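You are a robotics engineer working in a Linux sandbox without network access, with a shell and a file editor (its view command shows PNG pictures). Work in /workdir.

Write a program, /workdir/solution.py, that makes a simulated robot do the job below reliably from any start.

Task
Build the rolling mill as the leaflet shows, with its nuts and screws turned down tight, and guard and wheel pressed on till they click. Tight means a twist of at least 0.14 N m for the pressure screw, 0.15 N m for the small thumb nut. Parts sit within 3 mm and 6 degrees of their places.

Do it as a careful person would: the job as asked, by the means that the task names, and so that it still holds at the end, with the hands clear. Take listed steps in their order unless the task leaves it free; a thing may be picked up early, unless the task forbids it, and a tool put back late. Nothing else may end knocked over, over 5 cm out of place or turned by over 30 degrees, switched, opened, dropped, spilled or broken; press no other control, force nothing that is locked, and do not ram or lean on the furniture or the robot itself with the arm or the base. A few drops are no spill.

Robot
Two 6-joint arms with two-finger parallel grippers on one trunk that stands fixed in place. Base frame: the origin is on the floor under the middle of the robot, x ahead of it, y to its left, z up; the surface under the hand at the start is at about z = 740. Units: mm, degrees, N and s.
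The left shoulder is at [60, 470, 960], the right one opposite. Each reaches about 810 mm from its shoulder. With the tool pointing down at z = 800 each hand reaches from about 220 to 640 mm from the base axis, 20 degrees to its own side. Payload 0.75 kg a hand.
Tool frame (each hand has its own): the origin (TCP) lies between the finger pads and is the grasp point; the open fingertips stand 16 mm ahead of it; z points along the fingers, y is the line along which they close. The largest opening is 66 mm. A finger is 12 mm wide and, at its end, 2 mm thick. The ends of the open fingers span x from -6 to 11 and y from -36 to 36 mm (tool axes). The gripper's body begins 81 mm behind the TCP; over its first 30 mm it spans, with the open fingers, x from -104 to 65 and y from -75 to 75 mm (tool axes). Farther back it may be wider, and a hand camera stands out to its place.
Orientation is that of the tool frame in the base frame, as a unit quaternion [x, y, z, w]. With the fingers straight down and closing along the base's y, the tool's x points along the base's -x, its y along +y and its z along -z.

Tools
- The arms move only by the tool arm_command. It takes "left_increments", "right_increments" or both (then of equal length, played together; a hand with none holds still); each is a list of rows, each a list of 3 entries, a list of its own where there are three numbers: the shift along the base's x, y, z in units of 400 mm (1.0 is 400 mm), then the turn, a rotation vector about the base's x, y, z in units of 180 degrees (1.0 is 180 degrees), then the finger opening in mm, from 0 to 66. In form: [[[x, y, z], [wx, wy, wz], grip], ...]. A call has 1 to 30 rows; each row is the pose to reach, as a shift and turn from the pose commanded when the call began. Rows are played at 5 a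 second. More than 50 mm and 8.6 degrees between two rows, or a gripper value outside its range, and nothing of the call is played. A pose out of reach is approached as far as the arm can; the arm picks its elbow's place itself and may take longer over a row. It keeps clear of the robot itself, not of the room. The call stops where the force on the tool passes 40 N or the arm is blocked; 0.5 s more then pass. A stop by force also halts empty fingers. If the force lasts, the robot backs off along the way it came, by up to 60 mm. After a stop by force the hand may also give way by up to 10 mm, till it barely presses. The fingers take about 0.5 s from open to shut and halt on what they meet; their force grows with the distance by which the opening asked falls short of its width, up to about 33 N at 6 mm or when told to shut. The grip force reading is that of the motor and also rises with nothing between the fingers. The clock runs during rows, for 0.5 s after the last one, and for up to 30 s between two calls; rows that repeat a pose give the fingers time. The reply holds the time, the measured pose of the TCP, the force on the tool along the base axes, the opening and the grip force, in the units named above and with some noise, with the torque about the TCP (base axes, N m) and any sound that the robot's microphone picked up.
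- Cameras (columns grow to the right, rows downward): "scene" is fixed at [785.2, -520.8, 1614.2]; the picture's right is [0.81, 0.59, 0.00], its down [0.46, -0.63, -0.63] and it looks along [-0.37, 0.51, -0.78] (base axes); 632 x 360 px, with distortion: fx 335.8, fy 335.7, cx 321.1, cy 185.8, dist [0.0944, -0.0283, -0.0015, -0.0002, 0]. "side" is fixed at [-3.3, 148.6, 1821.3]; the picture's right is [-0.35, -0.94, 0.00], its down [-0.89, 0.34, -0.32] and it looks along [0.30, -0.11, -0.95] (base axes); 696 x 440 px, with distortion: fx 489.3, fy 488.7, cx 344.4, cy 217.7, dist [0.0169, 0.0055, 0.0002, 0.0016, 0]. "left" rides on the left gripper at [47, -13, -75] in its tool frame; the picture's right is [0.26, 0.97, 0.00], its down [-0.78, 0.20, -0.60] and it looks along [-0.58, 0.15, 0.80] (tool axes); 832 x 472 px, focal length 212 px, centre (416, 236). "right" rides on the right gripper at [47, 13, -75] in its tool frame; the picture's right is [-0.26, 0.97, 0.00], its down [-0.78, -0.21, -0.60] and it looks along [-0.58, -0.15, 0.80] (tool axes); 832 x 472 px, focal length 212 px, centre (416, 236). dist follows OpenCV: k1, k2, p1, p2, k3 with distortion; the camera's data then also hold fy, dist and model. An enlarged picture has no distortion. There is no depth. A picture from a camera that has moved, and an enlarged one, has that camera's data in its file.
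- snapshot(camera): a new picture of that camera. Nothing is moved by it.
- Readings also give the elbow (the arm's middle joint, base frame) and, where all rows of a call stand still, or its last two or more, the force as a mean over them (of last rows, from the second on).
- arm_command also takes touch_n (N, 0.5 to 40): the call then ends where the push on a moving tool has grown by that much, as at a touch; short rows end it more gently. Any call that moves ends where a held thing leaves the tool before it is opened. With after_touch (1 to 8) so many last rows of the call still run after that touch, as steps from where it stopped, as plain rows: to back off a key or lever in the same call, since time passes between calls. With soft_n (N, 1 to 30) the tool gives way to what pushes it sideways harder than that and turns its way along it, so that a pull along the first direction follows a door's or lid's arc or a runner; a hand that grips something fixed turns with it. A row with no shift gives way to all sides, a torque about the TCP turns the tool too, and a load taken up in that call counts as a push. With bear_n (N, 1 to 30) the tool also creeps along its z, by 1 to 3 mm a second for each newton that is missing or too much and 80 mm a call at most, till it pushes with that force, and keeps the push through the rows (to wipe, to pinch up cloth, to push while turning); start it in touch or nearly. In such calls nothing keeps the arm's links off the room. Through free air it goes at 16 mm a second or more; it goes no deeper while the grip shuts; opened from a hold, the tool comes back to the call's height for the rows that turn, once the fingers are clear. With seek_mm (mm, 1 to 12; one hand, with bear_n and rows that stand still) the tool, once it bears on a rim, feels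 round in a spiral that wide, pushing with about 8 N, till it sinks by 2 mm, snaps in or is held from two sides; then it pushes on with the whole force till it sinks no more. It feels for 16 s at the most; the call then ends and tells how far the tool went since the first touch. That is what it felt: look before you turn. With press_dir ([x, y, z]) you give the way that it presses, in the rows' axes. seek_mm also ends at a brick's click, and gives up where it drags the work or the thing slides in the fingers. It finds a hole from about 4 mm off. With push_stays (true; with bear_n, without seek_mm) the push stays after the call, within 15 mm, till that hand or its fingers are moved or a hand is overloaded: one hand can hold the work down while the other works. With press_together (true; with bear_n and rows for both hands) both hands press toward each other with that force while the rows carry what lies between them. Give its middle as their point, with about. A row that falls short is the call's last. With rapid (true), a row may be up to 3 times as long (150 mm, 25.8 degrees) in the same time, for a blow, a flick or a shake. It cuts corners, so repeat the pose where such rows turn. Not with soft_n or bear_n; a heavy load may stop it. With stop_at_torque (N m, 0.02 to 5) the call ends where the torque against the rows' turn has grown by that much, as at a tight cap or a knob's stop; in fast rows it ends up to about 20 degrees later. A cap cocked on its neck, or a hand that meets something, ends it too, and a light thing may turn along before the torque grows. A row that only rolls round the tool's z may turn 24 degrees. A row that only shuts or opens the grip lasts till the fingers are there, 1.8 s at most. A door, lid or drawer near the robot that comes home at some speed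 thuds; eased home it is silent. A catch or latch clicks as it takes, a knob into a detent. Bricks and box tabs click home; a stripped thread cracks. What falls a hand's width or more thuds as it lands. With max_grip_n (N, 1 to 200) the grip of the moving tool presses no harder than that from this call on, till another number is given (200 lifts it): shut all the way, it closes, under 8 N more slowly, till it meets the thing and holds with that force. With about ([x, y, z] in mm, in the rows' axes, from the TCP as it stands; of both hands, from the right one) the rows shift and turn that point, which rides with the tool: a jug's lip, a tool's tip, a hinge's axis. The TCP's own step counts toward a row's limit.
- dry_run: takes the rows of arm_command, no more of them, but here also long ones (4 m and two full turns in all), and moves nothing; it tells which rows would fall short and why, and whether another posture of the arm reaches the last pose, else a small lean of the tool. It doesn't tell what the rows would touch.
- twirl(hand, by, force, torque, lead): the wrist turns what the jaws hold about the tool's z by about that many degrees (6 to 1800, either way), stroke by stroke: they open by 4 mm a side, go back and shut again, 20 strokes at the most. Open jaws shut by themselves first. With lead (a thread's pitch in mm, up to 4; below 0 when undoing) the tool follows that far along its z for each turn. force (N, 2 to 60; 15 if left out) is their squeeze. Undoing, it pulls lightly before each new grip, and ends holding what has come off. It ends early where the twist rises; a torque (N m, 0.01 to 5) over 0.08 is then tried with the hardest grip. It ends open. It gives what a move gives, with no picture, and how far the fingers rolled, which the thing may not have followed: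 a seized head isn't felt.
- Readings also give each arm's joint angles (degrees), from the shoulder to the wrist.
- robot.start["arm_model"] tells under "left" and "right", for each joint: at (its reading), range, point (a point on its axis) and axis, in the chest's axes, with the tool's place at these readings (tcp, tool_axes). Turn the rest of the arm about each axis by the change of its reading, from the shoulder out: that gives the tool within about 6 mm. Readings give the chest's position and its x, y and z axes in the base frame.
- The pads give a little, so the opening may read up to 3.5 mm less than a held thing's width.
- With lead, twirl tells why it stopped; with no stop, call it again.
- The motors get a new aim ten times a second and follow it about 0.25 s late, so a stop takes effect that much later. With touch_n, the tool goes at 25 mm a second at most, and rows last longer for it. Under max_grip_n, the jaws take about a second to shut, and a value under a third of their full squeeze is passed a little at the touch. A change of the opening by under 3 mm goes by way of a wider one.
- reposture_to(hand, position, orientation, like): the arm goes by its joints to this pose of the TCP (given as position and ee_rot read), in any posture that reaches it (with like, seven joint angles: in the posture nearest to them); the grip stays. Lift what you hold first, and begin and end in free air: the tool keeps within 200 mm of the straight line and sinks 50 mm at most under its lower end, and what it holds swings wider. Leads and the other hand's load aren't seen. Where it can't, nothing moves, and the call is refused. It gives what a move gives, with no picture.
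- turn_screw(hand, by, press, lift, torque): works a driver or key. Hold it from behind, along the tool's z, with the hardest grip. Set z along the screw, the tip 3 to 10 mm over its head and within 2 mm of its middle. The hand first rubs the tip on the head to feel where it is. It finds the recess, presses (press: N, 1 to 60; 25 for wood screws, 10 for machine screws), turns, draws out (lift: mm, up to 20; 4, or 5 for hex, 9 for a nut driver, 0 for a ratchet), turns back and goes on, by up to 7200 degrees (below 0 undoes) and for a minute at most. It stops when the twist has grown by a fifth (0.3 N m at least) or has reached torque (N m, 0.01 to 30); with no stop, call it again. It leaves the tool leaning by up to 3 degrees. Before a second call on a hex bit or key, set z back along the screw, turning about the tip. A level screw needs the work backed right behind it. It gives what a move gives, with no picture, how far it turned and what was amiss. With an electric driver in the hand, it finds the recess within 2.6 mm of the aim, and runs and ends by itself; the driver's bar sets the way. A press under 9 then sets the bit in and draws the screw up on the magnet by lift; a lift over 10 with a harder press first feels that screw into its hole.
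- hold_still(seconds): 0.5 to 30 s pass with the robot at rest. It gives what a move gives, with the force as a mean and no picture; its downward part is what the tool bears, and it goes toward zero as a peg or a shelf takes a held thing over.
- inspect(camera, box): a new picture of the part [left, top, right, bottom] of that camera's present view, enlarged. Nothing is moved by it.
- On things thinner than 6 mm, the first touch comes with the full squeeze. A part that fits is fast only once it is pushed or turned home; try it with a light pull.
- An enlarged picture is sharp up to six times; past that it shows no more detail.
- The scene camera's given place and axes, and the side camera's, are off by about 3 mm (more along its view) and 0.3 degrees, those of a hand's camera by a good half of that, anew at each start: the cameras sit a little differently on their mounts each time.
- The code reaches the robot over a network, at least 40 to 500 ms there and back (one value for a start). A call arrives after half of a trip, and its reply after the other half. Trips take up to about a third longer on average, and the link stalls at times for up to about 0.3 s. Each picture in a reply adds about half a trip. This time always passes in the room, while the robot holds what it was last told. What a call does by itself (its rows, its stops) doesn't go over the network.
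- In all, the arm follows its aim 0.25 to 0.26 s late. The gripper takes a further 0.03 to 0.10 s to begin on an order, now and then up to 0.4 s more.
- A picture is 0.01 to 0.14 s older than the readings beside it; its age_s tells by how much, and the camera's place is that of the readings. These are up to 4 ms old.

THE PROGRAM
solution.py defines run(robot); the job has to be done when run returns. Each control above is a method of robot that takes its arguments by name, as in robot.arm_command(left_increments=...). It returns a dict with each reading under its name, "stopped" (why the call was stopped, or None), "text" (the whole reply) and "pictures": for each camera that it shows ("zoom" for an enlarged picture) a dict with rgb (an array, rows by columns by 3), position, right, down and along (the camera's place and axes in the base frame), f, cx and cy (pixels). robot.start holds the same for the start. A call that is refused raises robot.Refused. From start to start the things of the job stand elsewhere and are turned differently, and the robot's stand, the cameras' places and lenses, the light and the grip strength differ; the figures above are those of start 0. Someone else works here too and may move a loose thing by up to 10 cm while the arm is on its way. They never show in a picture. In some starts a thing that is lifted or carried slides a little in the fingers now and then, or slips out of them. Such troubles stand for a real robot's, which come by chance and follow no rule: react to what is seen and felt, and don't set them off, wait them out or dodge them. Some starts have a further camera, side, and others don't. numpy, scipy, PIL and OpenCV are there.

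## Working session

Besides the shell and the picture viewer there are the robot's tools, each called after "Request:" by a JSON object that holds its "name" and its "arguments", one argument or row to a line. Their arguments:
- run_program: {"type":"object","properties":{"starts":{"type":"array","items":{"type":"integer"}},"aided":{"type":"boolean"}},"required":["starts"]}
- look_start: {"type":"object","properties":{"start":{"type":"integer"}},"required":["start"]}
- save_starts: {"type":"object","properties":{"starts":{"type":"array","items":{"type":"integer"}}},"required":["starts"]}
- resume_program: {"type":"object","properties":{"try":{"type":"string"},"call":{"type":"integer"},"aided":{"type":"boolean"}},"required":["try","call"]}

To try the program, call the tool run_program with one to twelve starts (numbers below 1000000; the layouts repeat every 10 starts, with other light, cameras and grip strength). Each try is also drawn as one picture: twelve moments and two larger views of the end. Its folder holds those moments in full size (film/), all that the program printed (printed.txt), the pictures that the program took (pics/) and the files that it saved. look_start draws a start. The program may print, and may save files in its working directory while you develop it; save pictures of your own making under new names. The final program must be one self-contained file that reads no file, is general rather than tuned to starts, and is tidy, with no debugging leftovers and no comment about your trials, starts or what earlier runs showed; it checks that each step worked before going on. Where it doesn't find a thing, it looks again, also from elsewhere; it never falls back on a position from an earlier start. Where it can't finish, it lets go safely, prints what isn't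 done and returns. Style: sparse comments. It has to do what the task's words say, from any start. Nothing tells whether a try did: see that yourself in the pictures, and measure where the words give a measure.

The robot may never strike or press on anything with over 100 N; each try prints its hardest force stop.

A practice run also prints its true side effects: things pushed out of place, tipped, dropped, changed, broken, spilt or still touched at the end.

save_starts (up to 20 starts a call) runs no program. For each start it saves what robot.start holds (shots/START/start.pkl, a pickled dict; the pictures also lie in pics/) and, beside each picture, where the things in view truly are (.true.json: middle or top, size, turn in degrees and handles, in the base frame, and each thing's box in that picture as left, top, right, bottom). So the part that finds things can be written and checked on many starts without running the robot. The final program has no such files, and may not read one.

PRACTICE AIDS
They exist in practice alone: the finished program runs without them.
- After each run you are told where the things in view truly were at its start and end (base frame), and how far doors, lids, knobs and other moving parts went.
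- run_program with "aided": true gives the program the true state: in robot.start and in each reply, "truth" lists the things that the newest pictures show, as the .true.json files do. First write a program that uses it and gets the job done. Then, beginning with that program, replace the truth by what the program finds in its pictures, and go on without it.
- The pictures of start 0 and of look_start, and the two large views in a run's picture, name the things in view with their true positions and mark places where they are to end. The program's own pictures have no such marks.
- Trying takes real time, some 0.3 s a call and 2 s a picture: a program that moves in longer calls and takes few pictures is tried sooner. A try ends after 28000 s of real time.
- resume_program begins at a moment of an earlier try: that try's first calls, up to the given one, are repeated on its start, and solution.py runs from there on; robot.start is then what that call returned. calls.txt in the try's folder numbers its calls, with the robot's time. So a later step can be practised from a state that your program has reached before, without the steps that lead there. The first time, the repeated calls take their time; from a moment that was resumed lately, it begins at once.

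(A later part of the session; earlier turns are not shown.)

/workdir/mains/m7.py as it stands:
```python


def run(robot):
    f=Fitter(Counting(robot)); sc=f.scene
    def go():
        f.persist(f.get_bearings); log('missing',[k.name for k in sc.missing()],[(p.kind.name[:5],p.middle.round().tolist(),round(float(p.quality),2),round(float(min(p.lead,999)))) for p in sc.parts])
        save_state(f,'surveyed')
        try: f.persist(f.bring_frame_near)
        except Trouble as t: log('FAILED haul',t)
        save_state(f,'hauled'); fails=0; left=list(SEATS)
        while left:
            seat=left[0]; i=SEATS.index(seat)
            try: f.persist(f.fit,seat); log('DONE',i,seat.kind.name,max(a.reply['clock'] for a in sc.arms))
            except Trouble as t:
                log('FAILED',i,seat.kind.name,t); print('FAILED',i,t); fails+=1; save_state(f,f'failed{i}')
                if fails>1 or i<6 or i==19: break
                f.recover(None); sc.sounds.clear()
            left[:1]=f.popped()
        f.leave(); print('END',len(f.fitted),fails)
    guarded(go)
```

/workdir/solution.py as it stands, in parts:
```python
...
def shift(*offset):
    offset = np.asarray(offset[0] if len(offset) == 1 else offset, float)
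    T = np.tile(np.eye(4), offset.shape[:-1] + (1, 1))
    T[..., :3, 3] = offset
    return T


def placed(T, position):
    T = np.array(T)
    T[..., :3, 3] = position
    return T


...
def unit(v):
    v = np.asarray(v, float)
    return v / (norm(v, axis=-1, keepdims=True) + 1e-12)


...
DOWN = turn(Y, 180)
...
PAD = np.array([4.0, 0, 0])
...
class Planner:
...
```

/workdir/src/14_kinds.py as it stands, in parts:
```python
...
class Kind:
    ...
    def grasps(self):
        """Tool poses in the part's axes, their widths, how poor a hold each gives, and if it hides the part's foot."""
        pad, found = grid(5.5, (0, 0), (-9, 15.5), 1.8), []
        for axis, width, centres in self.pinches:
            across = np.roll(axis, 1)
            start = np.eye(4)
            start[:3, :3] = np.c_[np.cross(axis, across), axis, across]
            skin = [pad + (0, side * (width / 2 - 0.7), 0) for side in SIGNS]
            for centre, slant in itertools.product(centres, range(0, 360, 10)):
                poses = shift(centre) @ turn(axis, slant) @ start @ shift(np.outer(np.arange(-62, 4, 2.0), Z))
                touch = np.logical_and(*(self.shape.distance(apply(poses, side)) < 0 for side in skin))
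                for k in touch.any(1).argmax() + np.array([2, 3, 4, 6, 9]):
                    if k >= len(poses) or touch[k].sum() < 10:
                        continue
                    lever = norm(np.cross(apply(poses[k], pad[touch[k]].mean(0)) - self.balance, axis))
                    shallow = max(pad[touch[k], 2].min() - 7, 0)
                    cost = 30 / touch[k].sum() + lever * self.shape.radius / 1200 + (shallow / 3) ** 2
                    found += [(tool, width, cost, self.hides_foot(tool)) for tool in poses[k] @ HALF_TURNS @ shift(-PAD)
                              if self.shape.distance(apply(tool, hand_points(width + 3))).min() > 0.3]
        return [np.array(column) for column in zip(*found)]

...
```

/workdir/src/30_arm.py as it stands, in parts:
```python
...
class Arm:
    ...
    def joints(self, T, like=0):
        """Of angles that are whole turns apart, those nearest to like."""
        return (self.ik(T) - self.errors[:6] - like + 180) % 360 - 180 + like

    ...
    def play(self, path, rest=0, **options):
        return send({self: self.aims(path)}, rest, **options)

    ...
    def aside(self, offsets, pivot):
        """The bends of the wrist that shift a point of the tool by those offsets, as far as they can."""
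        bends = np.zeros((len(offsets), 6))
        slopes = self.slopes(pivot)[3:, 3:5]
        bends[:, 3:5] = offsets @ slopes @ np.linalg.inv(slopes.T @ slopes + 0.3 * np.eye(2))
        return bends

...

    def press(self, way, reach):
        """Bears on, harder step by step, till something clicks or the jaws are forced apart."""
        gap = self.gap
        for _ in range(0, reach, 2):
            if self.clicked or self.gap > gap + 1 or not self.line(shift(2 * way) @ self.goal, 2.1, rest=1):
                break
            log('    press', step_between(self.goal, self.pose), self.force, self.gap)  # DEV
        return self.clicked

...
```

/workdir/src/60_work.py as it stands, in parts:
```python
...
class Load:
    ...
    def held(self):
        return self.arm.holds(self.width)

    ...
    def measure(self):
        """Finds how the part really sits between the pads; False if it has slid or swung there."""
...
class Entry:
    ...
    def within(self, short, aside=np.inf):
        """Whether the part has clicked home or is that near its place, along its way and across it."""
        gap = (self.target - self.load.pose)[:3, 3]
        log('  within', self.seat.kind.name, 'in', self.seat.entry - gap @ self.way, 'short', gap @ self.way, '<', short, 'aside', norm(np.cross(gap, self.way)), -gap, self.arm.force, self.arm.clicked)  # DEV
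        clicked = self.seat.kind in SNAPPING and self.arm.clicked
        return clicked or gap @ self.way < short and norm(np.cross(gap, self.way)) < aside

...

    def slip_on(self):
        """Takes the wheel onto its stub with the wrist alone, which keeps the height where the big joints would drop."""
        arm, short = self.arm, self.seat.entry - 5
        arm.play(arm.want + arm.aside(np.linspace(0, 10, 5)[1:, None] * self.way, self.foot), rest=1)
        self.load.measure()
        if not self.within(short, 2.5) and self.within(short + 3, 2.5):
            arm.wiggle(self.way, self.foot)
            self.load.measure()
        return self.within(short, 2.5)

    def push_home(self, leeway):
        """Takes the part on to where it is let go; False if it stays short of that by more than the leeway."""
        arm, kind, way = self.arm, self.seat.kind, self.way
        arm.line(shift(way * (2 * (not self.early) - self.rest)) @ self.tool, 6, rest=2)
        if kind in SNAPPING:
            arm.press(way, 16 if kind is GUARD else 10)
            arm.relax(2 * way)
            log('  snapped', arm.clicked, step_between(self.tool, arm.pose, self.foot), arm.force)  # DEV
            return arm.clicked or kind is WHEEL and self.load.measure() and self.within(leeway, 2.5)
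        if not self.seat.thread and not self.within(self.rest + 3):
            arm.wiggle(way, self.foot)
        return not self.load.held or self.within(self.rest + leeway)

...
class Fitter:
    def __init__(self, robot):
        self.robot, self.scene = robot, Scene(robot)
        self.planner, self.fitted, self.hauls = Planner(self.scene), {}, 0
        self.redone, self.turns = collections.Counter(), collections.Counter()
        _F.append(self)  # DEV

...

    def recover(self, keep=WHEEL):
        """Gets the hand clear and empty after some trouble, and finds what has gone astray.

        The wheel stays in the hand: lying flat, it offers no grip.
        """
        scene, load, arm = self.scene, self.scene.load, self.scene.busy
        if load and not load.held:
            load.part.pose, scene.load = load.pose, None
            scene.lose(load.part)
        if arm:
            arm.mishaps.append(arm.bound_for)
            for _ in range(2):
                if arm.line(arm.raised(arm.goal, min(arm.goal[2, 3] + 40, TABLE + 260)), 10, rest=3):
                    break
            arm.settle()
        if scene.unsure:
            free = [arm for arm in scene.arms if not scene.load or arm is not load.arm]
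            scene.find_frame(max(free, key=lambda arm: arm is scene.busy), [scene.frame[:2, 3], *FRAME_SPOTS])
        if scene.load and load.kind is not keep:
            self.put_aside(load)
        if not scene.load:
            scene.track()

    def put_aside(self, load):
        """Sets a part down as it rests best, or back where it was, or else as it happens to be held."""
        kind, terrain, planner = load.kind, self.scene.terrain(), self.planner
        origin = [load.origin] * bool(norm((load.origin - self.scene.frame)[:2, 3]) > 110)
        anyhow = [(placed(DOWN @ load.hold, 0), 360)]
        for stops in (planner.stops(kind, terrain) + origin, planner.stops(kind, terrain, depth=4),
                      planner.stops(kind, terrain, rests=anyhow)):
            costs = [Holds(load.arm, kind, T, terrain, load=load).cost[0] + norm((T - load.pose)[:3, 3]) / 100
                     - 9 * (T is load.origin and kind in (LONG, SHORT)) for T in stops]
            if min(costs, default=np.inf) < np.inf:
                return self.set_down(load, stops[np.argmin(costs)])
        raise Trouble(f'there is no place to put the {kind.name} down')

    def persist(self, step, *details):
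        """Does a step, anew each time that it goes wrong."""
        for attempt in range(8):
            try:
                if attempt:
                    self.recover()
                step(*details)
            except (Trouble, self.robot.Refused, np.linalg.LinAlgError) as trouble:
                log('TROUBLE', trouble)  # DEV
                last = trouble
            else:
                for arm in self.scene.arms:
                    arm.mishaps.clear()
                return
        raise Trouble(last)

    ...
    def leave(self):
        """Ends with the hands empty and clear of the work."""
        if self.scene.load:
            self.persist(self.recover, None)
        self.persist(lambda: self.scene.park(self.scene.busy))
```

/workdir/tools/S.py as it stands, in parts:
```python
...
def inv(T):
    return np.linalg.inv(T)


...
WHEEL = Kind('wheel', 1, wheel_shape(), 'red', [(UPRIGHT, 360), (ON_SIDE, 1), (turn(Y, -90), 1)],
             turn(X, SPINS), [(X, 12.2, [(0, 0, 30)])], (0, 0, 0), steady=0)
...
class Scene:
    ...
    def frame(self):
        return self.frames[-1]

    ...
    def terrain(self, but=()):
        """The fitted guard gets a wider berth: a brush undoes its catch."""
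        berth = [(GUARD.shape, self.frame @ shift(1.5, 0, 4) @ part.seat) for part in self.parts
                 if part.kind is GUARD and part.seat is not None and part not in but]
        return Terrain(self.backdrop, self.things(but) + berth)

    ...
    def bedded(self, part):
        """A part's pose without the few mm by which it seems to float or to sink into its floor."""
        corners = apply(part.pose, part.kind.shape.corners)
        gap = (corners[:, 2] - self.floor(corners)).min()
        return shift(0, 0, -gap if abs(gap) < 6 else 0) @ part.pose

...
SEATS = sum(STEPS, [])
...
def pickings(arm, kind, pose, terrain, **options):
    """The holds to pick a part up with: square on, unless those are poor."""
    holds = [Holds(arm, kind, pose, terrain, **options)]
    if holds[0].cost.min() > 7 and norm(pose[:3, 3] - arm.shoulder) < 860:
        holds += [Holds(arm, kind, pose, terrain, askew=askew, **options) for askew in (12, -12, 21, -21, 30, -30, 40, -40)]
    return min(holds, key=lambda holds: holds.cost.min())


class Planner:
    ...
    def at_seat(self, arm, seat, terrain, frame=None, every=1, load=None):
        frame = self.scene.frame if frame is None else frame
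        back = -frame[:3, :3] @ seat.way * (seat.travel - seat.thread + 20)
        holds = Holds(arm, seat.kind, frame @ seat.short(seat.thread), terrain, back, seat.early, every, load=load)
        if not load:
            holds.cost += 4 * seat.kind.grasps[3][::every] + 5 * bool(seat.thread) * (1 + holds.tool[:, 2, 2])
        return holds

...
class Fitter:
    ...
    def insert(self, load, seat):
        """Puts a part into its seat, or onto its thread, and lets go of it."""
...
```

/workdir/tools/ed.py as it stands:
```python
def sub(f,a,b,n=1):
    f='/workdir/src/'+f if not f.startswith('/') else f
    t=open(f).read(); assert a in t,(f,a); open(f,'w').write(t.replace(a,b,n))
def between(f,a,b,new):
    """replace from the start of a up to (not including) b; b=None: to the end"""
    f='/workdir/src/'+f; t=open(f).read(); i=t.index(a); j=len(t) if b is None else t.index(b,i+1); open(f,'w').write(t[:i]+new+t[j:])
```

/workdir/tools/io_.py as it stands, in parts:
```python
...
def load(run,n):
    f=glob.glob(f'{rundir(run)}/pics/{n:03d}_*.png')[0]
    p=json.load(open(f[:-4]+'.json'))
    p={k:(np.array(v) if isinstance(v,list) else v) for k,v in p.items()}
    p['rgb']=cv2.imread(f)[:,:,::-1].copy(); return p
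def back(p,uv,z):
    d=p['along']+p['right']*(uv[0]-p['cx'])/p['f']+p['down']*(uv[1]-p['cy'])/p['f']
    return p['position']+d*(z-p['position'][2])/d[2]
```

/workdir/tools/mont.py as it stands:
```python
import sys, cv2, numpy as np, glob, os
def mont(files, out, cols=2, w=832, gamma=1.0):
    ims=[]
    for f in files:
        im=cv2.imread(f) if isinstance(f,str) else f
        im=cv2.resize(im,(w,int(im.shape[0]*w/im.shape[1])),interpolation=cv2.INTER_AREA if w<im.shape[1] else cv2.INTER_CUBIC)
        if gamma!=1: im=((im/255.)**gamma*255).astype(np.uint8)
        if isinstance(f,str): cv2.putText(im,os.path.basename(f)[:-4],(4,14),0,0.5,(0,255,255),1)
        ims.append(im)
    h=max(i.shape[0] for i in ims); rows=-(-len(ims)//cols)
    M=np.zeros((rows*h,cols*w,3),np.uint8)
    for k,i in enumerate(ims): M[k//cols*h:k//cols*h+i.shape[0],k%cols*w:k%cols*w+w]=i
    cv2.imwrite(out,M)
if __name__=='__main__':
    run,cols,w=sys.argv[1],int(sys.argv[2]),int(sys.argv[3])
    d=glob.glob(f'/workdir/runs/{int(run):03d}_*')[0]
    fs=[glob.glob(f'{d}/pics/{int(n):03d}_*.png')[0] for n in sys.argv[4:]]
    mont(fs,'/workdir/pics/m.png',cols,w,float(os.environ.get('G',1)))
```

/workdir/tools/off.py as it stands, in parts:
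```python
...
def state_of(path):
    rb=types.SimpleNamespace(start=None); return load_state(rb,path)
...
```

```bash
cd /workdir/tools; cat > /tmp/w1.py <<'E'
import sys; sys.path.insert(0,'/workdir/tools')
from off import *
np.set_printoptions(precision=2,suppress=True,linewidth=200)
G,W,P,H=WHEEL.grasps
c=inv(G)[:,:3,3]
print(len(G))
for name in ('044_start66','043_start69','043_start63','042_start60','044_start61','044_start65'):
    f=state_of(f'/workdir/runs/{name}/end.pkl'); sc=f.scene
    h=state_of(f'/workdir/runs/{name}/hauled.pkl').scene
    wh=[p for p in sc.parts if p.kind is WHEEL][0]; wh.seat=None; wh.pose=[p for p in h.parts if p.kind is WHEEL][0].pose
    sc.load=None
    t=sc.terrain([wh])
    print(name, 'frame',sc.frame[:3,3],np.degrees(np.arctan2(sc.frame[1,0],sc.frame[0,0])))
    for arm in sc.arms:
        s=f.planner.at_seat(arm,SEATS[19],t); p=pickings(arm,WHEEL,sc.bedded(wh),t)
        tot=s.cost+p.cost+P
        print(' ',arm.name,'seat min',s.cost.min(),'pick min',p.cost.min())
        for k in np.argsort(tot)[:6]:
            if tot[k]<np.inf: print('    ',k,c[k],'poor %.2f seat %.2f pick %.2f open %.1f'%(P[k],s.cost[k],p.cost[k],s.opening[k]),s.tool[k][:3,2])
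order=np.argsort(P)
for k in order[::6]: print(k,c[k],round(P[k],2))
E
python3 /tmp/w1.py
```

```text
290
044_start66 frame [352.78  -1.78 740.  ] 102.5853521478128
  left seat min 0.2279791668273742 pick min inf
  right seat min 1.8128155074049874 pick min 0.0013093578233789554
     1 [34.  0. 48.] poor 5.07 seat 2.32 pick 0.00 open 20.2 [ 0.49  0.11 -0.87]
     3 [34.  0. 46.] poor 3.41 seat 4.42 pick 0.00 open 20.2 [ 0.49  0.11 -0.87]
     263 [29.98  0.   49.  ] poor 3.49 seat 4.59 pick 0.00 open 17.2 [ 0.49  0.11 -0.87]
     261 [29.98  0.   51.  ] poor 5.08 seat 4.58 pick 0.00 open 17.2 [ 0.49  0.11 -0.87]
     8 [-25.54   0.    48.79] poor 5.43 seat 1.81 pick 2.52 open 20.2 [ 0.56  0.12 -0.82]
     12 [-25.54   0.    44.79] poor 3.03 seat 4.26 pick 2.56 open 17.2 [ 0.56  0.12 -0.82]
043_start69 frame [430.06 131.15 740.  ] 130.23613211287164
  left seat min 0.10949413832966223 pick min inf
  right seat min 1.4641021173099278 pick min 0.0014651447805083925
     256 [-18.98   0.    45.28] poor 2.51 seat 1.96 pick 0.80 open 24.2 [ 0.63  0.53 -0.57]
     12 [-25.54   0.    44.79] poor 3.03 seat 1.72 pick 0.88 open 24.2 [ 0.58  0.49 -0.64]
     274 [-24.19   0.    46.26] poor 3.03 seat 1.73 pick 0.88 open 24.2 [ 0.58  0.49 -0.64]
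     286 [-25.54   0.    41.21] poor 2.57 seat 2.43 pick 0.81 open 24.2 [ 0.63  0.53 -0.57]
     254 [-18.98   0.    49.28] poor 3.08 seat 2.13 pick 0.79 open 24.2 [ 0.63  0.53 -0.57]
     2 [-26.   0.  46.] poor 3.41 seat 1.93 pick 0.92 open 24.2 [ 0.54  0.46 -0.71]
043_start63 frame [380.4   -7.56 740.  ] 91.88710209317532
  left seat min 0.7413703622518661 pick min inf
  right seat min 1.5213903560102624 pick min 0.00010434694365120438
     242 [-15.28   0.    50.98] poor 2.96 seat 1.52 pick 1.29 open 24.2 [ 0.77  0.03 -0.64]
     2 [-26.   0.  46.] poor 3.41 seat 1.54 pick 1.21 open 24.2 [ 0.71  0.02 -0.71]
     262 [-21.98   0.    49.  ] poor 3.49 seat 1.54 pick 1.21 open 24.2 [ 0.71  0.02 -0.71]
     266 [-21.98   0.    43.  ] poor 2.52 seat 3.11 pick 1.21 open 20.2 [ 0.71  0.02 -0.71]
     28 [-21.98   0.    43.  ] poor 2.52 seat 3.11 pick 1.21 open 20.2 [ 0.71  0.02 -0.71]
     246 [-15.28   0.    44.98] poor 2.55 seat 3.06 pick 1.29 open 20.2 [ 0.77  0.03 -0.64]
042_start60 frame [386.52  86.93 740.  ] 117.86915204350144
  left seat min 0.12491723120270427 pick min inf
  right seat min 2.3319267213929002 pick min 0.0002556698716485202
     22 [-24.19   0.    43.74] poor 2.60 seat 3.77 pick 1.01 open 20.2 [ 0.57  0.3  -0.77]
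     20 [-24.19   0.    45.74] poor 2.79 seat 3.83 pick 1.00 open 20.2 [ 0.57  0.3  -0.77]
     284 [-25.54   0.    45.21] poor 2.88 seat 3.87 pick 1.00 open 20.2 [ 0.57  0.3  -0.77]
     210 [-1.21  0.   55.54] poor 3.89 seat 2.87 pick 1.00 open 20.2 [ 0.68  0.36 -0.64]
     232 [-11.     0.    53.98] poor 4.10 seat 3.18 pick 0.92 open 20.2 [ 0.63  0.33 -0.71]
     260 [-21.98   0.    51.  ] poor 5.08 seat 2.33 pick 0.93 open 24.2 [ 0.63  0.33 -0.71]
044_start61 frame [362.29  -0.54 740.  ] -108.32998553564033
  left seat min inf pick min inf
  right seat min 0.16612453503409796 pick min 0.00026343444184114234
     5 [34.  0. 42.] poor 2.62 seat 0.32 pick 0.01 open 24.2 [-0.67  0.22 -0.71]
     285 [33.54  0.   45.21] poor 2.88 seat 0.17 pick 0.00 open 24.2 [-0.61  0.2  -0.77]
     265 [29.98  0.   47.  ] poor 2.80 seat 0.32 pick 0.01 open 24.2 [-0.67  0.22 -0.71]
     15 [33.54  0.   40.79] poor 2.55 seat 0.58 pick 0.00 open 24.2 [-0.73  0.24 -0.64]
     277 [32.19  0.   42.26] poor 2.57 seat 0.58 pick 0.00 open 24.2 [-0.73  0.24 -0.64]
     245 [23.28  0.   48.98] poor 2.61 seat 0.55 pick 0.00 open 24.2 [-0.73  0.24 -0.64]
044_start65 frame [362.79  -1.19 740.  ] 96.40412450945989
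  left seat min 0.900916567950022 pick min inf
  right seat min 0.8966812107429243 pick min 0.00014406824394336943
     20 [-24.19   0.    45.74] poor 2.79 seat 2.50 pick 1.22 open 20.2 [ 0.64  0.07 -0.77]
     262 [-21.98   0.    49.  ] poor 3.49 seat 1.86 pick 1.31 open 24.2 [ 0.7   0.08 -0.71]
     284 [-25.54   0.    45.21] poor 2.88 seat 2.57 pick 1.22 open 20.2 [ 0.64  0.07 -0.77]
     18 [-24.19   0.    47.74] poor 3.48 seat 2.43 pick 1.22 open 20.2 [ 0.64  0.07 -0.77]
     282 [-25.54   0.    47.21] poor 3.66 seat 2.47 pick 1.22 open 20.2 [ 0.64  0.07 -0.77]
     242 [-15.28   0.    50.98] poor 2.96 seat 3.29 pick 1.16 open 24.2 [ 0.76  0.09 -0.64]
110 [33.54  0.   34.79] 2.38
7 [34.  0. 36.] 2.39
100 [32.19  0.   33.74] 2.4
269 [29.98  0.   37.  ] 2.42
89 [-21.98  -0.    35.  ] 2.43
33 [29.98  0.   39.  ] 2.46
90 [29.98  0.   29.  ] 2.48
30 [-21.98   0.    41.  ] 2.48
157 [-18.98  -0.    45.28] 2.51
147 [-21.98  -0.    43.  ] 2.52
77 [-18.98  -0.    34.72] 2.53
40 [-18.98   0.    36.72] 2.53
73 [-18.98  -0.    38.72] 2.55
247 [23.28  0.   44.98] 2.55
126 [33.54  0.   41.21] 2.57
44 [-18.98   0.    30.72] 2.57
64 [23.28  0.   35.02] 2.58
22 [-24.19   0.    43.74] 2.6
177 [-11.    -0.    47.98] 2.6
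245 [23.28  0.   48.98] 2.61
185 [-6.26 -0.   52.19] 2.63
215 [ 9.21  0.   51.54] 2.64
186 [14.26  0.   48.19] 2.65
69 [-15.28  -0.    31.02] 2.65
219 [ 9.21  0.   41.54] 2.68
229 [14.26  0.   42.19] 2.7
208 [ 4.  0. 42.] 2.77
144 [29.98  0.   47.  ] 2.8
57 [19.    0.   32.02] 2.83
193 [-1.21 -0.   53.54] 2.92
234 [-11.     0.    51.98] 2.95
106 [33.54  0.   44.79] 3.03
274 [-24.19   0.    46.26] 3.03
254 [-18.98   0.    49.28] 3.08
115 [-26.  -0.  46.] 3.41
19 [32.19  0.   47.74] 3.48
70 [23.28  0.   27.02] 3.64
282 [-25.54   0.    47.21] 3.66
81 [-18.98  -0.    24.72] 3.8
211 [ 9.21  0.   55.54] 3.89
200 [ 4.  0. 56.] 4.04
161 [-15.28  -0.    52.98] 4.28
253 [26.98  0.   51.28] 4.49
113 [-26.  -0.  48.] 5.07
260 [-21.98   0.    51.  ] 5.08
180 [14.26  0.   56.19] 5.95
230 [-11.     0.    55.98] 6.42
120 [33.54  0.   49.21] 7.27
271 [32.19  0.   50.26] 7.27
```

```bash
cd /workdir; cat src/55_haul.py | sed -n 1,75p; cat src/dev.py
```

```text
    def frame_cost(self, frames, reserve):
        """How awkward the work is with the frame at each of these poses."""
        def least(tools, back, prices, heavy=False):
            tools, raised = frames[:, None] @ tools, frames[:, None] @ shift(back) @ tools
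            return np.min([np.minimum((arm.strain(tools, reserve, heavy) + arm.strain(raised, reserve, heavy)) / 2,
                                      np.maximum(norm(arm.wrist(tools), axis=2) / 8 - 30, 40)) + price
                           for arm, price in zip(self.scene.arms, prices)], (0, 2))

        footing = sample(self.scene.inland, apply(frames, FRAME_FEET))
        cost = 5 * (footing < 10).sum(1) + 25 * (footing == 0).sum(1) + least(SEATS[-1].pose @ PUSHES[WHEEL][::3], 30 * X, (0, 0))
        for seat in SEATS:
            tools, poor = seat_tools(seat)
            places = [part.middle for part in self.scene.parts if part.kind is seat.kind] or [np.zeros(3)]
            afar = [np.mean(norm(places - arm.shoulder, axis=1) > 700) for arm in self.scene.arms]
            handover = 60 if seat.kind in (LONG, SHORT, WHEEL) else TRANSFER / 2
            prices = [poor + handover * share for share in afar]
            cost += least(tools, -seat.way * (seat.travel + 20), prices, seat.kind.heavy)
            if seat.thread:
                cost += least(seat.pose @ wind_grips(seat.kind)[::12], (seat.entry + 20) * Z, (0, 0))
        return cost

    def haul(self, gain):
        """The move of the frame that makes the work easiest, or None if none gains that much."""
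        scene, (grips, apart) = self.scene, frame_grips()
        loose = [part for part in scene.parts if part.seat is None and part.kind not in (LONG, SHORT, WHEEL)]
        fixed, touched = scene.terrain(loose + [FRAME]), Bystanders(loose)
        start = np.r_[scene.frame[:2, 3], heading(scene.frame)]
        moves = np.mgrid[330:531:11, -110:133:11, -45:46:9].reshape(3, -1).T - start * (1, 1, 0)
        x, y, yaw = (start + moves * np.linspace(0, 1, 7)[:, None, None]).T
        paths = shift(np.dstack([x, y, np.full(x.shape, TABLE)])) @ turn(Z, yaw)
        rims = apply(paths[:, 1:].astype('f4'), FRAME_RIM).reshape(len(paths), -1, 3)
        clear = (fixed.height(rims, 9) < TABLE + 1).all(1) & (sample(scene.inland, paths[:, -1, :3, 3]) > 44)
        paths, rims, grazed = paths[clear], rims[clear], touched(rims[clear])
        effort = self.frame_cost(paths[:, -1], 8) + norm(moves[clear] / (60, 60, 12), axis=1)
        bound, hand = effort + TRANSFER * touched.count(grazed), hand_points(44)[::3].astype('f4')
        best = self.frame_cost(scene.frame[None], 4)[0] - gain, None
        for k in np.argsort(bound)[:400]:
            if bound[k] > best[0]:
                break
            tools = paths[k] @ grips[:, None]
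            hands = apply(tools.astype('f4'), hand).reshape(len(grips), -1, 3)
            walled = np.where((fixed.height(hands, 7) + 6 < hands[..., 2]).all(1), 0, np.inf)
            left, right = (2 * arm.strain(tools).max(1) + walled for arm in scene.arms)
            near = touched(hands)
            near = near[:, None] | near | grazed[k]
            total = apart + left[:, None] + right + TRANSFER * touched.count(near) + effort[k]
            pair = np.unravel_index(total.argmin(), total.shape)
            if total[pair] < best[0]:
                best = total[pair], Haul(grips[list(pair)], paths[k, -1], np.concatenate([rims[k], *hands[list(pair)]]),
                                         touched.named(near[pair]))
                log('   ', total[pair], apart[pair], left[pair[0]], right[pair[1]])  # DEV
        log('haul', best[0], 'stay', self.frame_cost(scene.frame[None], 4), best[1] and (self.frame_cost(best[1].end[None], 4), best[1].end[:2, 3], round(heading(best[1].end)), [p.kind.name for p in best[1].in_way], best[1].grips[:, :3, 2:].round(1).transpose(0, 2, 1).tolist()))  # DEV
        return best[1]


@functools.lru_cache
def seat_tools(seat):
    """A few unlike tool poses on the frame that put a part into its seat, and how poor each is."""
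    kind, frame = seat.kind, shift(450, 0, TABLE)
    before = [(other.kind.shape, frame @ other.pose) for other in SEATS[:SEATS.index(seat)]]
    terrain = Terrain(np.full(CELLS.shape[:2], TABLE, 'f4'), [(FRAME, frame)] + before)
    grasps, widths, poor, blind = kind.grasps
    tools = seat.short(seat.thread + seat.early) @ kind.twins[:, None] @ grasps
    cost = np.where(tools[..., 2, 2] < -0.1, poor + 4 * blind + np.maximum(tools[..., 2, 2] + 0.6, 0) * 6, np.inf)
    for width in np.unique(widths):
        able = (cost < np.inf) & (widths == width)
        cost[able] += crowding(terrain, frame @ tools[able], width, LEEWAYS[:3])[0]
    tools, cost, chosen = tools[cost < np.inf], cost[cost < np.inf], []
    while len(chosen) < 30 and cost.min() < np.inf:
        chosen.append((tools[cost.argmin()], cost.min()))
        cost[norm(apply(tools - chosen[-1][0], (25, 0, -HAND)), axis=1) < 35] = np.inf
    return [np.array(column) for column in zip(*chosen)]


import pickle, time
np.set_printoptions(linewidth=200, suppress=True, precision=2)
_LOG, TRACE, _F = [], [], []
def log(*a):
    if not _LOG: _LOG.append(open('log.txt', 'w'))
    print(*[f'{x:.2f}' if isinstance(x, (float, np.floating)) else re.sub(r'\s+', ' ', str(x)) for x in a], file=_LOG[0], flush=True)
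def trace(arm, what, n):
    TRACE.append((arm.name, arm.reply['clock'], n, arm.q.copy(), arm.aim.copy(), arm.want.copy(), arm.slack.copy(), arm.force, arm.gap))
    if 'out of reach' in arm.reply['text']: log('SHORT', arm.name, arm.reply['clock'], arm.reply['text'].split('out of reach')[1][:200])
    if arm.reply['stopped']: log('STOP', arm.name, arm.reply['clock'], arm.reply['stopped'], arm.force)
def keep(name, thing):
    pickle.dump(thing, open(name + '.pkl', 'wb'))

_SHOWN = [0]
def show(view, things, others=()):
    im = ((view.rgb[:, :, ::-1] / 255.) ** .75 * 255).astype('u1').copy()
    for (sh, T), colour in zip(things, ((0, 255, 0), (255, 0, 255), (0, 255, 255)) * 9):
        for x, y in view.edges(sh, T, [o for o in others if o[1] is not T])[1]: cv2.circle(im, (int(x * 16), int(y * 16)), 13, colour, -1, cv2.LINE_AA, 4)
    _SHOWN[0] += 1; cv2.imwrite(f'o{_SHOWN[0]:03d}.jpg', im, [1, 88]); log(f'    [o{_SHOWN[0]:03d}]')

def save_state(f, name):
    sc = f.scene
    keep(name, dict(arms=[{k: v for k, v in a.__dict__.items() if k not in ('robot', 'reply', 'sounds')} for a in sc.arms], frames=sc.frames, sightings=sc.sightings,
                    parts=[(KINDS.index(p.kind), p.pose, p.quality, p.seat, p.spread) for p in sc.parts], leads=[p.lead for p in sc.parts], boards=[(BOARDS.index(s), T) for s, T in sc.boards],
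                    ncalls=getattr(f.robot, 'ncalls', 0), backdrop=sc.backdrop, inland=sc.inland, busy=sc.busy and sc.arms.index(sc.busy), decoys=sc.decoys,
                    fitted=[(SEATS.index(s), sc.parts.index(p)) for s, p in f.fitted.items() if p in sc.parts]))
    log('SAVED', name, 'clock', max(a.reply['clock'] for a in sc.arms), 'call', getattr(f.robot, 'ncalls', None))
def load_state(robot, path):
    import types
    s = pickle.load(open(path, 'rb')); real = robot.start; robot.ncalls = s.get('ncalls', 0)
    f = Fitter(types.SimpleNamespace(start=pickle.load(open('/workdir/shots/0/start.pkl', 'rb')))); sc = f.scene; f.robot = sc.robot = robot
    for a, d in zip(sc.arms, s['arms']):
        d.pop('clicked', 0); a.__dict__.update(d); a.robot = robot; a.adrift = True
        if real and 'clock' in real: a.reply = real
    sc.frames, sc.sightings, sc.backdrop, sc.inland = s['frames'], s['sightings'], s['backdrop'], s['inland']
    sc.boards = [(BOARDS[k], T) for k, T in s['boards']]; sc.busy = None if s['busy'] is None else sc.arms[s['busy']]
    sc.decoys = s.get('decoys', [])
    for k, T, q, seat, spread in s['parts']:
        p = Part(KINDS[k], T, q, types.SimpleNamespace(pose=shift(400, 0, 1050))); p.seat, p.spread = seat, spread; p.quality = 2 if seat is not None else q; sc.parts.append(p)
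    for p, lead in zip(sc.parts, s.get('leads', [])): p.lead = lead
    f.fitted = {SEATS[i]: sc.parts[j] for i, j in s.get('fitted', [])}
    return f
class Counting:
    """counts the calls, so that a saved state names the call to resume from"""
    def __init__(self, robot): self._r, self.ncalls, self.start, self.Refused = robot, 0, robot.start, robot.Refused
    def __getattr__(self, name):
        def call(**k):
            self.ncalls += 1
            return getattr(self._r, name)(**k)
        return call
def guarded(fn):
    import traceback
    try: fn()
    except Exception:
        log('EXC', ' | '.join(l.strip() for l in traceback.format_exc().splitlines()[-7:] if '^^' not in l and '~~' not in l)); print(traceback.format_exc()[-200:])
    keep('trace', TRACE)
    for f in _F: save_state(f, 'end')
```

```bash
cd /workdir; W=170 G='creep\|righted\|home\|spot\|rec ' tools/P 44 61 640 700; echo ......; W=170 G='creep\|righted\|home\|spot\|rec ' tools/P 44 61 1158 1175
```

```text
 examine guard 0.75 [0.76 0.97 0. 1.] [0.94 -0.97 -0.66 1.34 2.66 1.61]
 [o096]pick right guard [356.85 -254.2 799.14] cost 1.12 2.02 0.65 tilt 39.94 open 61.00 49.00 askew 0 lead 190.65
 gap 48.30 [-6.1 -5.7 3.]
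 held guard 0.50 0.89 [0.02 6.34 0.08 8.37 -0.98 4.99] 48.10 [65.66 -0.7 76.4]
 [o097]set down guard [0.64 0.03 -0.31 0.02 0.99 17.54] [0.8 4.6 14.8]
TROUBLE something is in the way of putting the guard down
 settle [-2.91 1.44 -0.67 -2.63 -6.65 -24.17] [-1.15 0.45 -0.17 -1.37 -2.13 -7.45] 996.00
 held guard 0.60 0.92 [0.16 -1.69 0.06 3.34 0.01 4.25] 48.20 [67.96 -0.75 81.73]
 [o098]set down guard [0.46 -0.05 -0.5 0.43 0.61 11.27] [0.3 3. 16.1]
TROUBLE something is in the way of putting the guard down
 settle [-1.56 2.16 -1.68 -3.1 -5.96 -20.67] [-0.28 0.59 -0.45 -0.3 -1.33 -3.12] 1014.10
 held guard 0.61 0.93 [0.03 -2.54 -0.07 3.46 -0.08 7.] 48.10 [69.81 -0.89 90.27]
 [o099]set down guard [0.37 -0.02 -0.11 -0.44 1.55 1.3] [-2.5 -2. 7.2]
 examine guard 0.77 [0.79 0.97 0.01 1.] [-0.23 -0.06 -0.11 -0.87 -1.08 -2.26]
 [o100]route guard 5.16 left seat 959.30
 examine guard 0.90 [0.92 1. 0.02 1.] [-0.41 0.11 -0.08 0.6 -1.53 0.8]
 [o101] examine nut 0.66 [0.76 0.98 0. 0.75] [-3.71 -1.53 1.11 4.52 5.66 -4.32]
 [o102]pick left guard [497.32 -42.65 790.4] cost 1.32 3.54 0.38 tilt 40.27 open 61.00 49.00 askew 0 lead 207.35
 gap 48.70 [-17.7 13.9 1.3]
 held guard 0.90 0.85 [-0.15 0.22 0.32 1.44 0.33 -1.62] 48.70 [63.82 0.64 90.03]
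 [o103] frame 0.82 0.14 [-0.24 0.01 0.07 0.24 -0.11 0.46]
 [o104] [o105] engage guard (0, 0) depth 9 early 0.00
......
 within pressure screw in 8.87 short 13.43 < 15.70 aside 1.77 [1.75 0.23 13.43] [1.4 2.6 5.5] False
 held pressure screw 0.71 0.70 [0.36 3.08 -0.35 1. -0.23 -1.17] 28.10 [38.17 -1.23 49.34]
 [o178] within pressure screw in 8.58 short 13.72 < 15.70 aside 2.16 [-0.37 -2.14 13.72] [1.4 2.6 5.5] False
 within pressure screw in 14.10 short 8.20 < 12.50 aside 3.19 [-0.35 -3.18 8.19] [1. 0.8 8.8] False
 frame 0.31 0.24 [0.49 -0.34 0.19 0.53 1.41 -4.22]
 [o179] [o180]TROUBLE the frame is not where it was
find [0.18, 0.19, 0.36, 0.15, 0.22, 0.17, 0.75]
 frame 0.82 0.08 [-0.19 0.12 -0.29 0.47 -1.1 -1.17]
 [o181] [o182] [o183]gauge pressure screw [0.78 0.78 0.78 0.78 0.78 0.3 0.31] 0.97 [-0.84 -1.79 -0.22 -0.46 -0.05 8.52] ray 14.85
```

```bash
cd /workdir; cat > /tmp/e.py <<'E'
import sys; sys.path.insert(0,'/workdir/tools')
from ed import *
sub('14_kinds.py',"""                    shallow = max(pad[touch[k], 2].min() - 7, 0)
                    cost = 30 / touch[k].sum() + lever * self.shape.radius / 1200 + (shallow / 3) ** 2
""","""                    shallow = max(pad[touch[k], 2].min() - 7, 0) / (1.7 if self is WHEEL else 3)
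                    cost = 30 / touch[k].sum() + lever * self.shape.radius / 1200 + shallow ** 2
""")
sub('30_arm.py','''    def press(self, way, reach):''','''    def comb(self, along, across, reach, pivot):
        """Takes a point of the tool to and fro along a line, the wrist weaving across it, and comes back."""
        offsets = np.interp(np.arange(1, 21), (0, 5, 15, 20), (0, reach, -reach, 0))
        weave = self.aside(np.outer(1.3 * np.sin(np.arange(1, 21) * np.pi / 2), across), pivot)
        self.play(self.joints(shift(np.outer(offsets, along)) @ self.goal, self.want) + weave, rest=1)

    def press(self, way, reach):''')
between('60_work.py','    def slip_on(self):','    def push_home(self, leeway):','''    def slip_on(self):
        """Takes the wheel onto its stub with the wrist alone, which keeps the height where the big joints would drop."""
        arm, spoke = self.arm, unit(self.tool[:3, :3] @ ((self.foot - PAD) * (1, 0, 1)))
        arm.play(arm.want + arm.aside(np.linspace(0, 10, 5)[1:, None] * self.way, self.foot), rest=1)
        for reach in (0, 2.5, 4.5):
            if reach:
                arm.comb(spoke, np.cross(spoke, self.way), reach, self.foot)
            self.load.measure()
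            if self.within(self.seat.entry - 5.3, 2.5 + reach / 2):
                return True
        return False

''')
sub('60_work.py',"""        self.planner, self.fitted, self.hauls = Planner(self.scene), {}, 0
""","""        self.planner, self.fitted, self.hauls, self.leaving = Planner(self.scene), {}, 0, False
""")
sub('60_work.py','''    def recover(self, keep=WHEEL):
        """Gets the hand clear and empty after some trouble, and finds what has gone astray.

        The wheel stays in the hand: lying flat, it offers no grip.
        """
''','''    def recover(self, keep=None):
        """Gets the hand clear, and empty but for a part of the kind to keep, and finds what has gone astray."""
''')
sub('60_work.py','''        """Sets a part down as it rests best, or back where it was, or else as it happens to be held."""
''','''        """Sets a part down as it rests best, or back where it was, or else as it happens to be held.

        The wheel only goes back into its rack: lying flat, it would offer no grip.
        """
''')
sub('60_work.py',"anyhow = [(placed(DOWN @ load.hold, 0), 360)]","anyhow = [(placed(DOWN @ load.hold, 0), 360)] * (kind is not WHEEL or self.leaving)")
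sub('60_work.py',"                    self.recover()\n","                    self.recover(keep=WHEEL if attempt % 2 else None)\n")
sub('60_work.py',"""        if self.scene.load:
            self.persist(self.recover, None)
""","""        self.leaving = True
        if self.scene.load:
            self.persist(self.recover)
""")
E
python3 /tmp/e.py; cat tools/ed.py; python3 build.py mains/m7.py; python3 tools/lint.py; grep -n "def slip_on" -A14 solution.py; python3 /tmp/w1.py | head -32
```

```text
def sub(f,a,b,n=1):
    f='/workdir/src/'+f if not f.startswith('/') else f
    t=open(f).read(); assert a in t,(f,a); open(f,'w').write(t.replace(a,b,n))
def between(f,a,b,new):
    """replace from the start of a up to (not including) b; b=None: to the end"""
    f='/workdir/src/'+f; t=open(f).read(); i=t.index(a); j=len(t) if b is None else t.index(b,i+1); open(f,'w').write(t[:i]+new+t[j:])
2742 lines
attribute? holds items 2687
2232:    def slip_on(self):
2233-        """Takes the wheel onto its stub with the wrist alone, which keeps the height where the big joints would drop."""
2234-        arm, spoke = self.arm, unit(self.tool[:3, :3] @ ((self.foot - PAD) * (1, 0, 1)))
2235-        arm.play(arm.want + arm.aside(np.linspace(0, 10, 5)[1:, None] * self.way, self.foot), rest=1)
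2236-        for reach in (0, 2.5, 4.5):
2237-            if reach:
2238-                arm.comb(spoke, np.cross(spoke, self.way), reach, self.foot)
2239-            self.load.measure()
2240-            if self.within(self.seat.entry - 5.3, 2.5 + reach / 2):
2241-                return True
2242-        return False
2243-
2244-    def push_home(self, leeway):
2245-        """Takes the part on to where it is let go; False if it stays short of that by more than the leeway."""
2246-        arm, kind, way = self.arm, self.seat.kind, self.way
290
044_start66 frame [352.78  -1.78 740.  ] 102.5853521478128
  left seat min 0.2279791668273742 pick min inf
  right seat min 1.8128155074049874 pick min 0.0013093578233789554
     3 [34.  0. 46.] poor 3.94 seat 4.42 pick 0.00 open 20.2 [ 0.49  0.11 -0.87]
     263 [29.98  0.   49.  ] poor 4.02 seat 4.59 pick 0.00 open 17.2 [ 0.49  0.11 -0.87]
     12 [-25.54   0.    44.79] poor 3.03 seat 4.26 pick 2.56 open 17.2 [ 0.56  0.12 -0.82]
     1 [34.  0. 48.] poor 7.55 seat 2.32 pick 0.00 open 20.2 [ 0.49  0.11 -0.87]
     5 [34.  0. 42.] poor 2.62 seat 7.45 pick 0.00 open 17.2 [ 0.49  0.11 -0.87]
     10 [-25.54   0.    46.79] poor 4.19 seat 4.28 pick 2.54 open 17.2 [ 0.56  0.12 -0.82]
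043_start69 frame [430.06 131.15 740.  ] 130.23613211287164
  left seat min 0.10949413832966223 pick min inf
  right seat min 1.4641021173099278 pick min 0.0014651447805083925
     256 [-18.98   0.    45.28] poor 2.51 seat 1.96 pick 0.80 open 24.2 [ 0.63  0.53 -0.57]
     12 [-25.54   0.    44.79] poor 3.03 seat 1.72 pick 0.88 open 24.2 [ 0.58  0.49 -0.64]
     274 [-24.19   0.    46.26] poor 3.03 seat 1.73 pick 0.88 open 24.2 [ 0.58  0.49 -0.64]
     286 [-25.54   0.    41.21] poor 2.57 seat 2.43 pick 0.81 open 24.2 [ 0.63  0.53 -0.57]
     278 [-24.19   0.    36.26] poor 2.42 seat 3.08 pick 0.91 open 20.2 [ 0.58  0.49 -0.64]
     246 [-15.28   0.    44.98] poor 2.55 seat 3.03 pick 0.93 open 20.2 [ 0.58  0.49 -0.64]
043_start63 frame [380.4   -7.56 740.  ] 91.88710209317532
  left seat min 0.7413703622518661 pick min inf
  right seat min 1.5213903560102624 pick min 0.00010434694365120438
     242 [-15.28   0.    50.98] poor 3.49 seat 1.52 pick 1.29 open 24.2 [ 0.77  0.03 -0.64]
     2 [-26.   0.  46.] poor 3.94 seat 1.54 pick 1.21 open 24.2 [ 0.71  0.02 -0.71]
     262 [-21.98   0.    49.  ] poor 4.02 seat 1.54 pick 1.21 open 24.2 [ 0.71  0.02 -0.71]
     266 [-21.98   0.    43.  ] poor 2.52 seat 3.11 pick 1.21 open 20.2 [ 0.71  0.02 -0.71]
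     28 [-21.98   0.    43.  ] poor 2.52 seat 3.11 pick 1.21 open 20.2 [ 0.71  0.02 -0.71]
     246 [-15.28   0.    44.98] poor 2.55 seat 3.06 pick 1.29 open 20.2 [ 0.77  0.03 -0.64]
042_start60 frame [386.52  86.93 740.  ] 117.86915204350144
  left seat min 0.12491723120270427 pick min inf
  right seat min 2.3319267213929002 pick min 0.0002556698716485202
     22 [-24.19   0.    43.74] poor 2.60 seat 3.77 pick 1.01 open 20.2 [ 0.57  0.3  -0.77]
```

```bash
cd /workdir; cp -r src old/src_045; tools/R 043_start69/hauled "for i in (0,1,2): f.persist(f.fit,SEATS[i]); log('DONE',i,'x',0)
seat=SEATS[19]; load=f.fetch(seat)
for n,miss in enumerate([(0,0),(2.5,0),(-2.5,0),(0,2),(1.5,0),(-1.5,0),(0,-2),(3.5,0)]):
    try:
        if not n or load.shifted: twin,op,early=f.hover(load,seat)
        e=Entry(load,seat,twin,early); ok=e.engage(miss); log('RESULT',miss,ok); e.withdraw()
    except Trouble as t:
        log('TROUBLE',t); f.recover(); load=f.fetch(seat); load.shifted=True
f.recover(); f.persist(f.fit,seat); log('DONE',19,'x',0); f.leave()"
```

```text
2737 lines
resume call 176
```

Request:
{"name": "resume_program", "arguments": {
  "try": "043_start69",
  "call": 176
}}

```text
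start 69: the program ran to its end; ended at 1092 s after 388 calls; force stops 2, the hardest at 40 N; side effects: none; picture: runs/045_start69/film.png
truly, at the start (base frame, mm): mill frame middle [554.0, 105.0, 810.0], turned 138.0 degrees; long roller middle [559.0, 360.0, 773.0], turned 0.0 degrees; short roller middle [622.0, 374.0, 773.0], turned 0.0 degrees; half bearing middle [388.0, 155.0, 748.0], turned -132.0 degrees; double bearing middle [395.0, 484.0, 762.0], turned 179.0 degrees; half bearing middle [493.0, 430.0, 757.0], turned -90.0 degrees; feed table middle [369.0, -84.0, 773.0], turned -178.0 degrees; cheek yoke middle [675.0, -327.0, 749.0], turned -74.0 degrees; half bearing middle [365.0, 279.0, 748.0], turned 146.0 degrees; double bearing middle [633.0, 507.0, 752.0], turned -91.0 degrees; half bearing middle [421.0, 430.0, 757.0], turned -90.0 degrees; feed table middle [738.0, -173.0, 773.0], turned 139.0 degrees; cheek yoke middle [480.0, -316.0, 755.0], turned 167.0 degrees; pressure screw middle [591.0, -61.0, 779.0], turned 165.0 degrees; small thumb nut middle [401.0, -355.0, 747.0], turned 176.0 degrees; small thumb nut middle [528.0, -371.0, 747.0], turned -25.0 degrees
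truly, at the end (base frame, mm): mill frame middle [436.0, 123.0, 810.0], turned 130.0 degrees; long roller middle [425.0, 137.0, 799.0], turned 40.0 degrees; short roller middle [619.0, 374.0, 773.0], turned 0.0 degrees; half bearing middle [399.0, 167.0, 792.0], turned -50.0 degrees; double bearing middle [393.0, 485.0, 762.0], turned 177.0 degrees; half bearing middle [458.0, 97.0, 792.0], turned -50.0 degrees; feed table middle [369.0, -84.0, 773.0], turned -178.0 degrees; cheek yoke middle [675.0, -327.0, 749.0], turned -74.0 degrees; half bearing middle [365.0, 278.0, 748.0], turned 147.0 degrees; double bearing middle [633.0, 507.0, 752.0], turned -91.0 degrees; half bearing middle [418.0, 430.0, 757.0], turned -90.0 degrees; feed table middle [738.0, -173.0, 773.0], turned 139.0 degrees; cheek yoke middle [480.0, -316.0, 755.0], turned 167.0 degrees; pressure screw middle [591.0, -61.0, 779.0], turned 165.0 degrees; small thumb nut middle [401.0, -355.0, 747.0], turned 176.0 degrees; small thumb nut middle [528.0, -371.0, 747.0], turned -25.0 degrees
```

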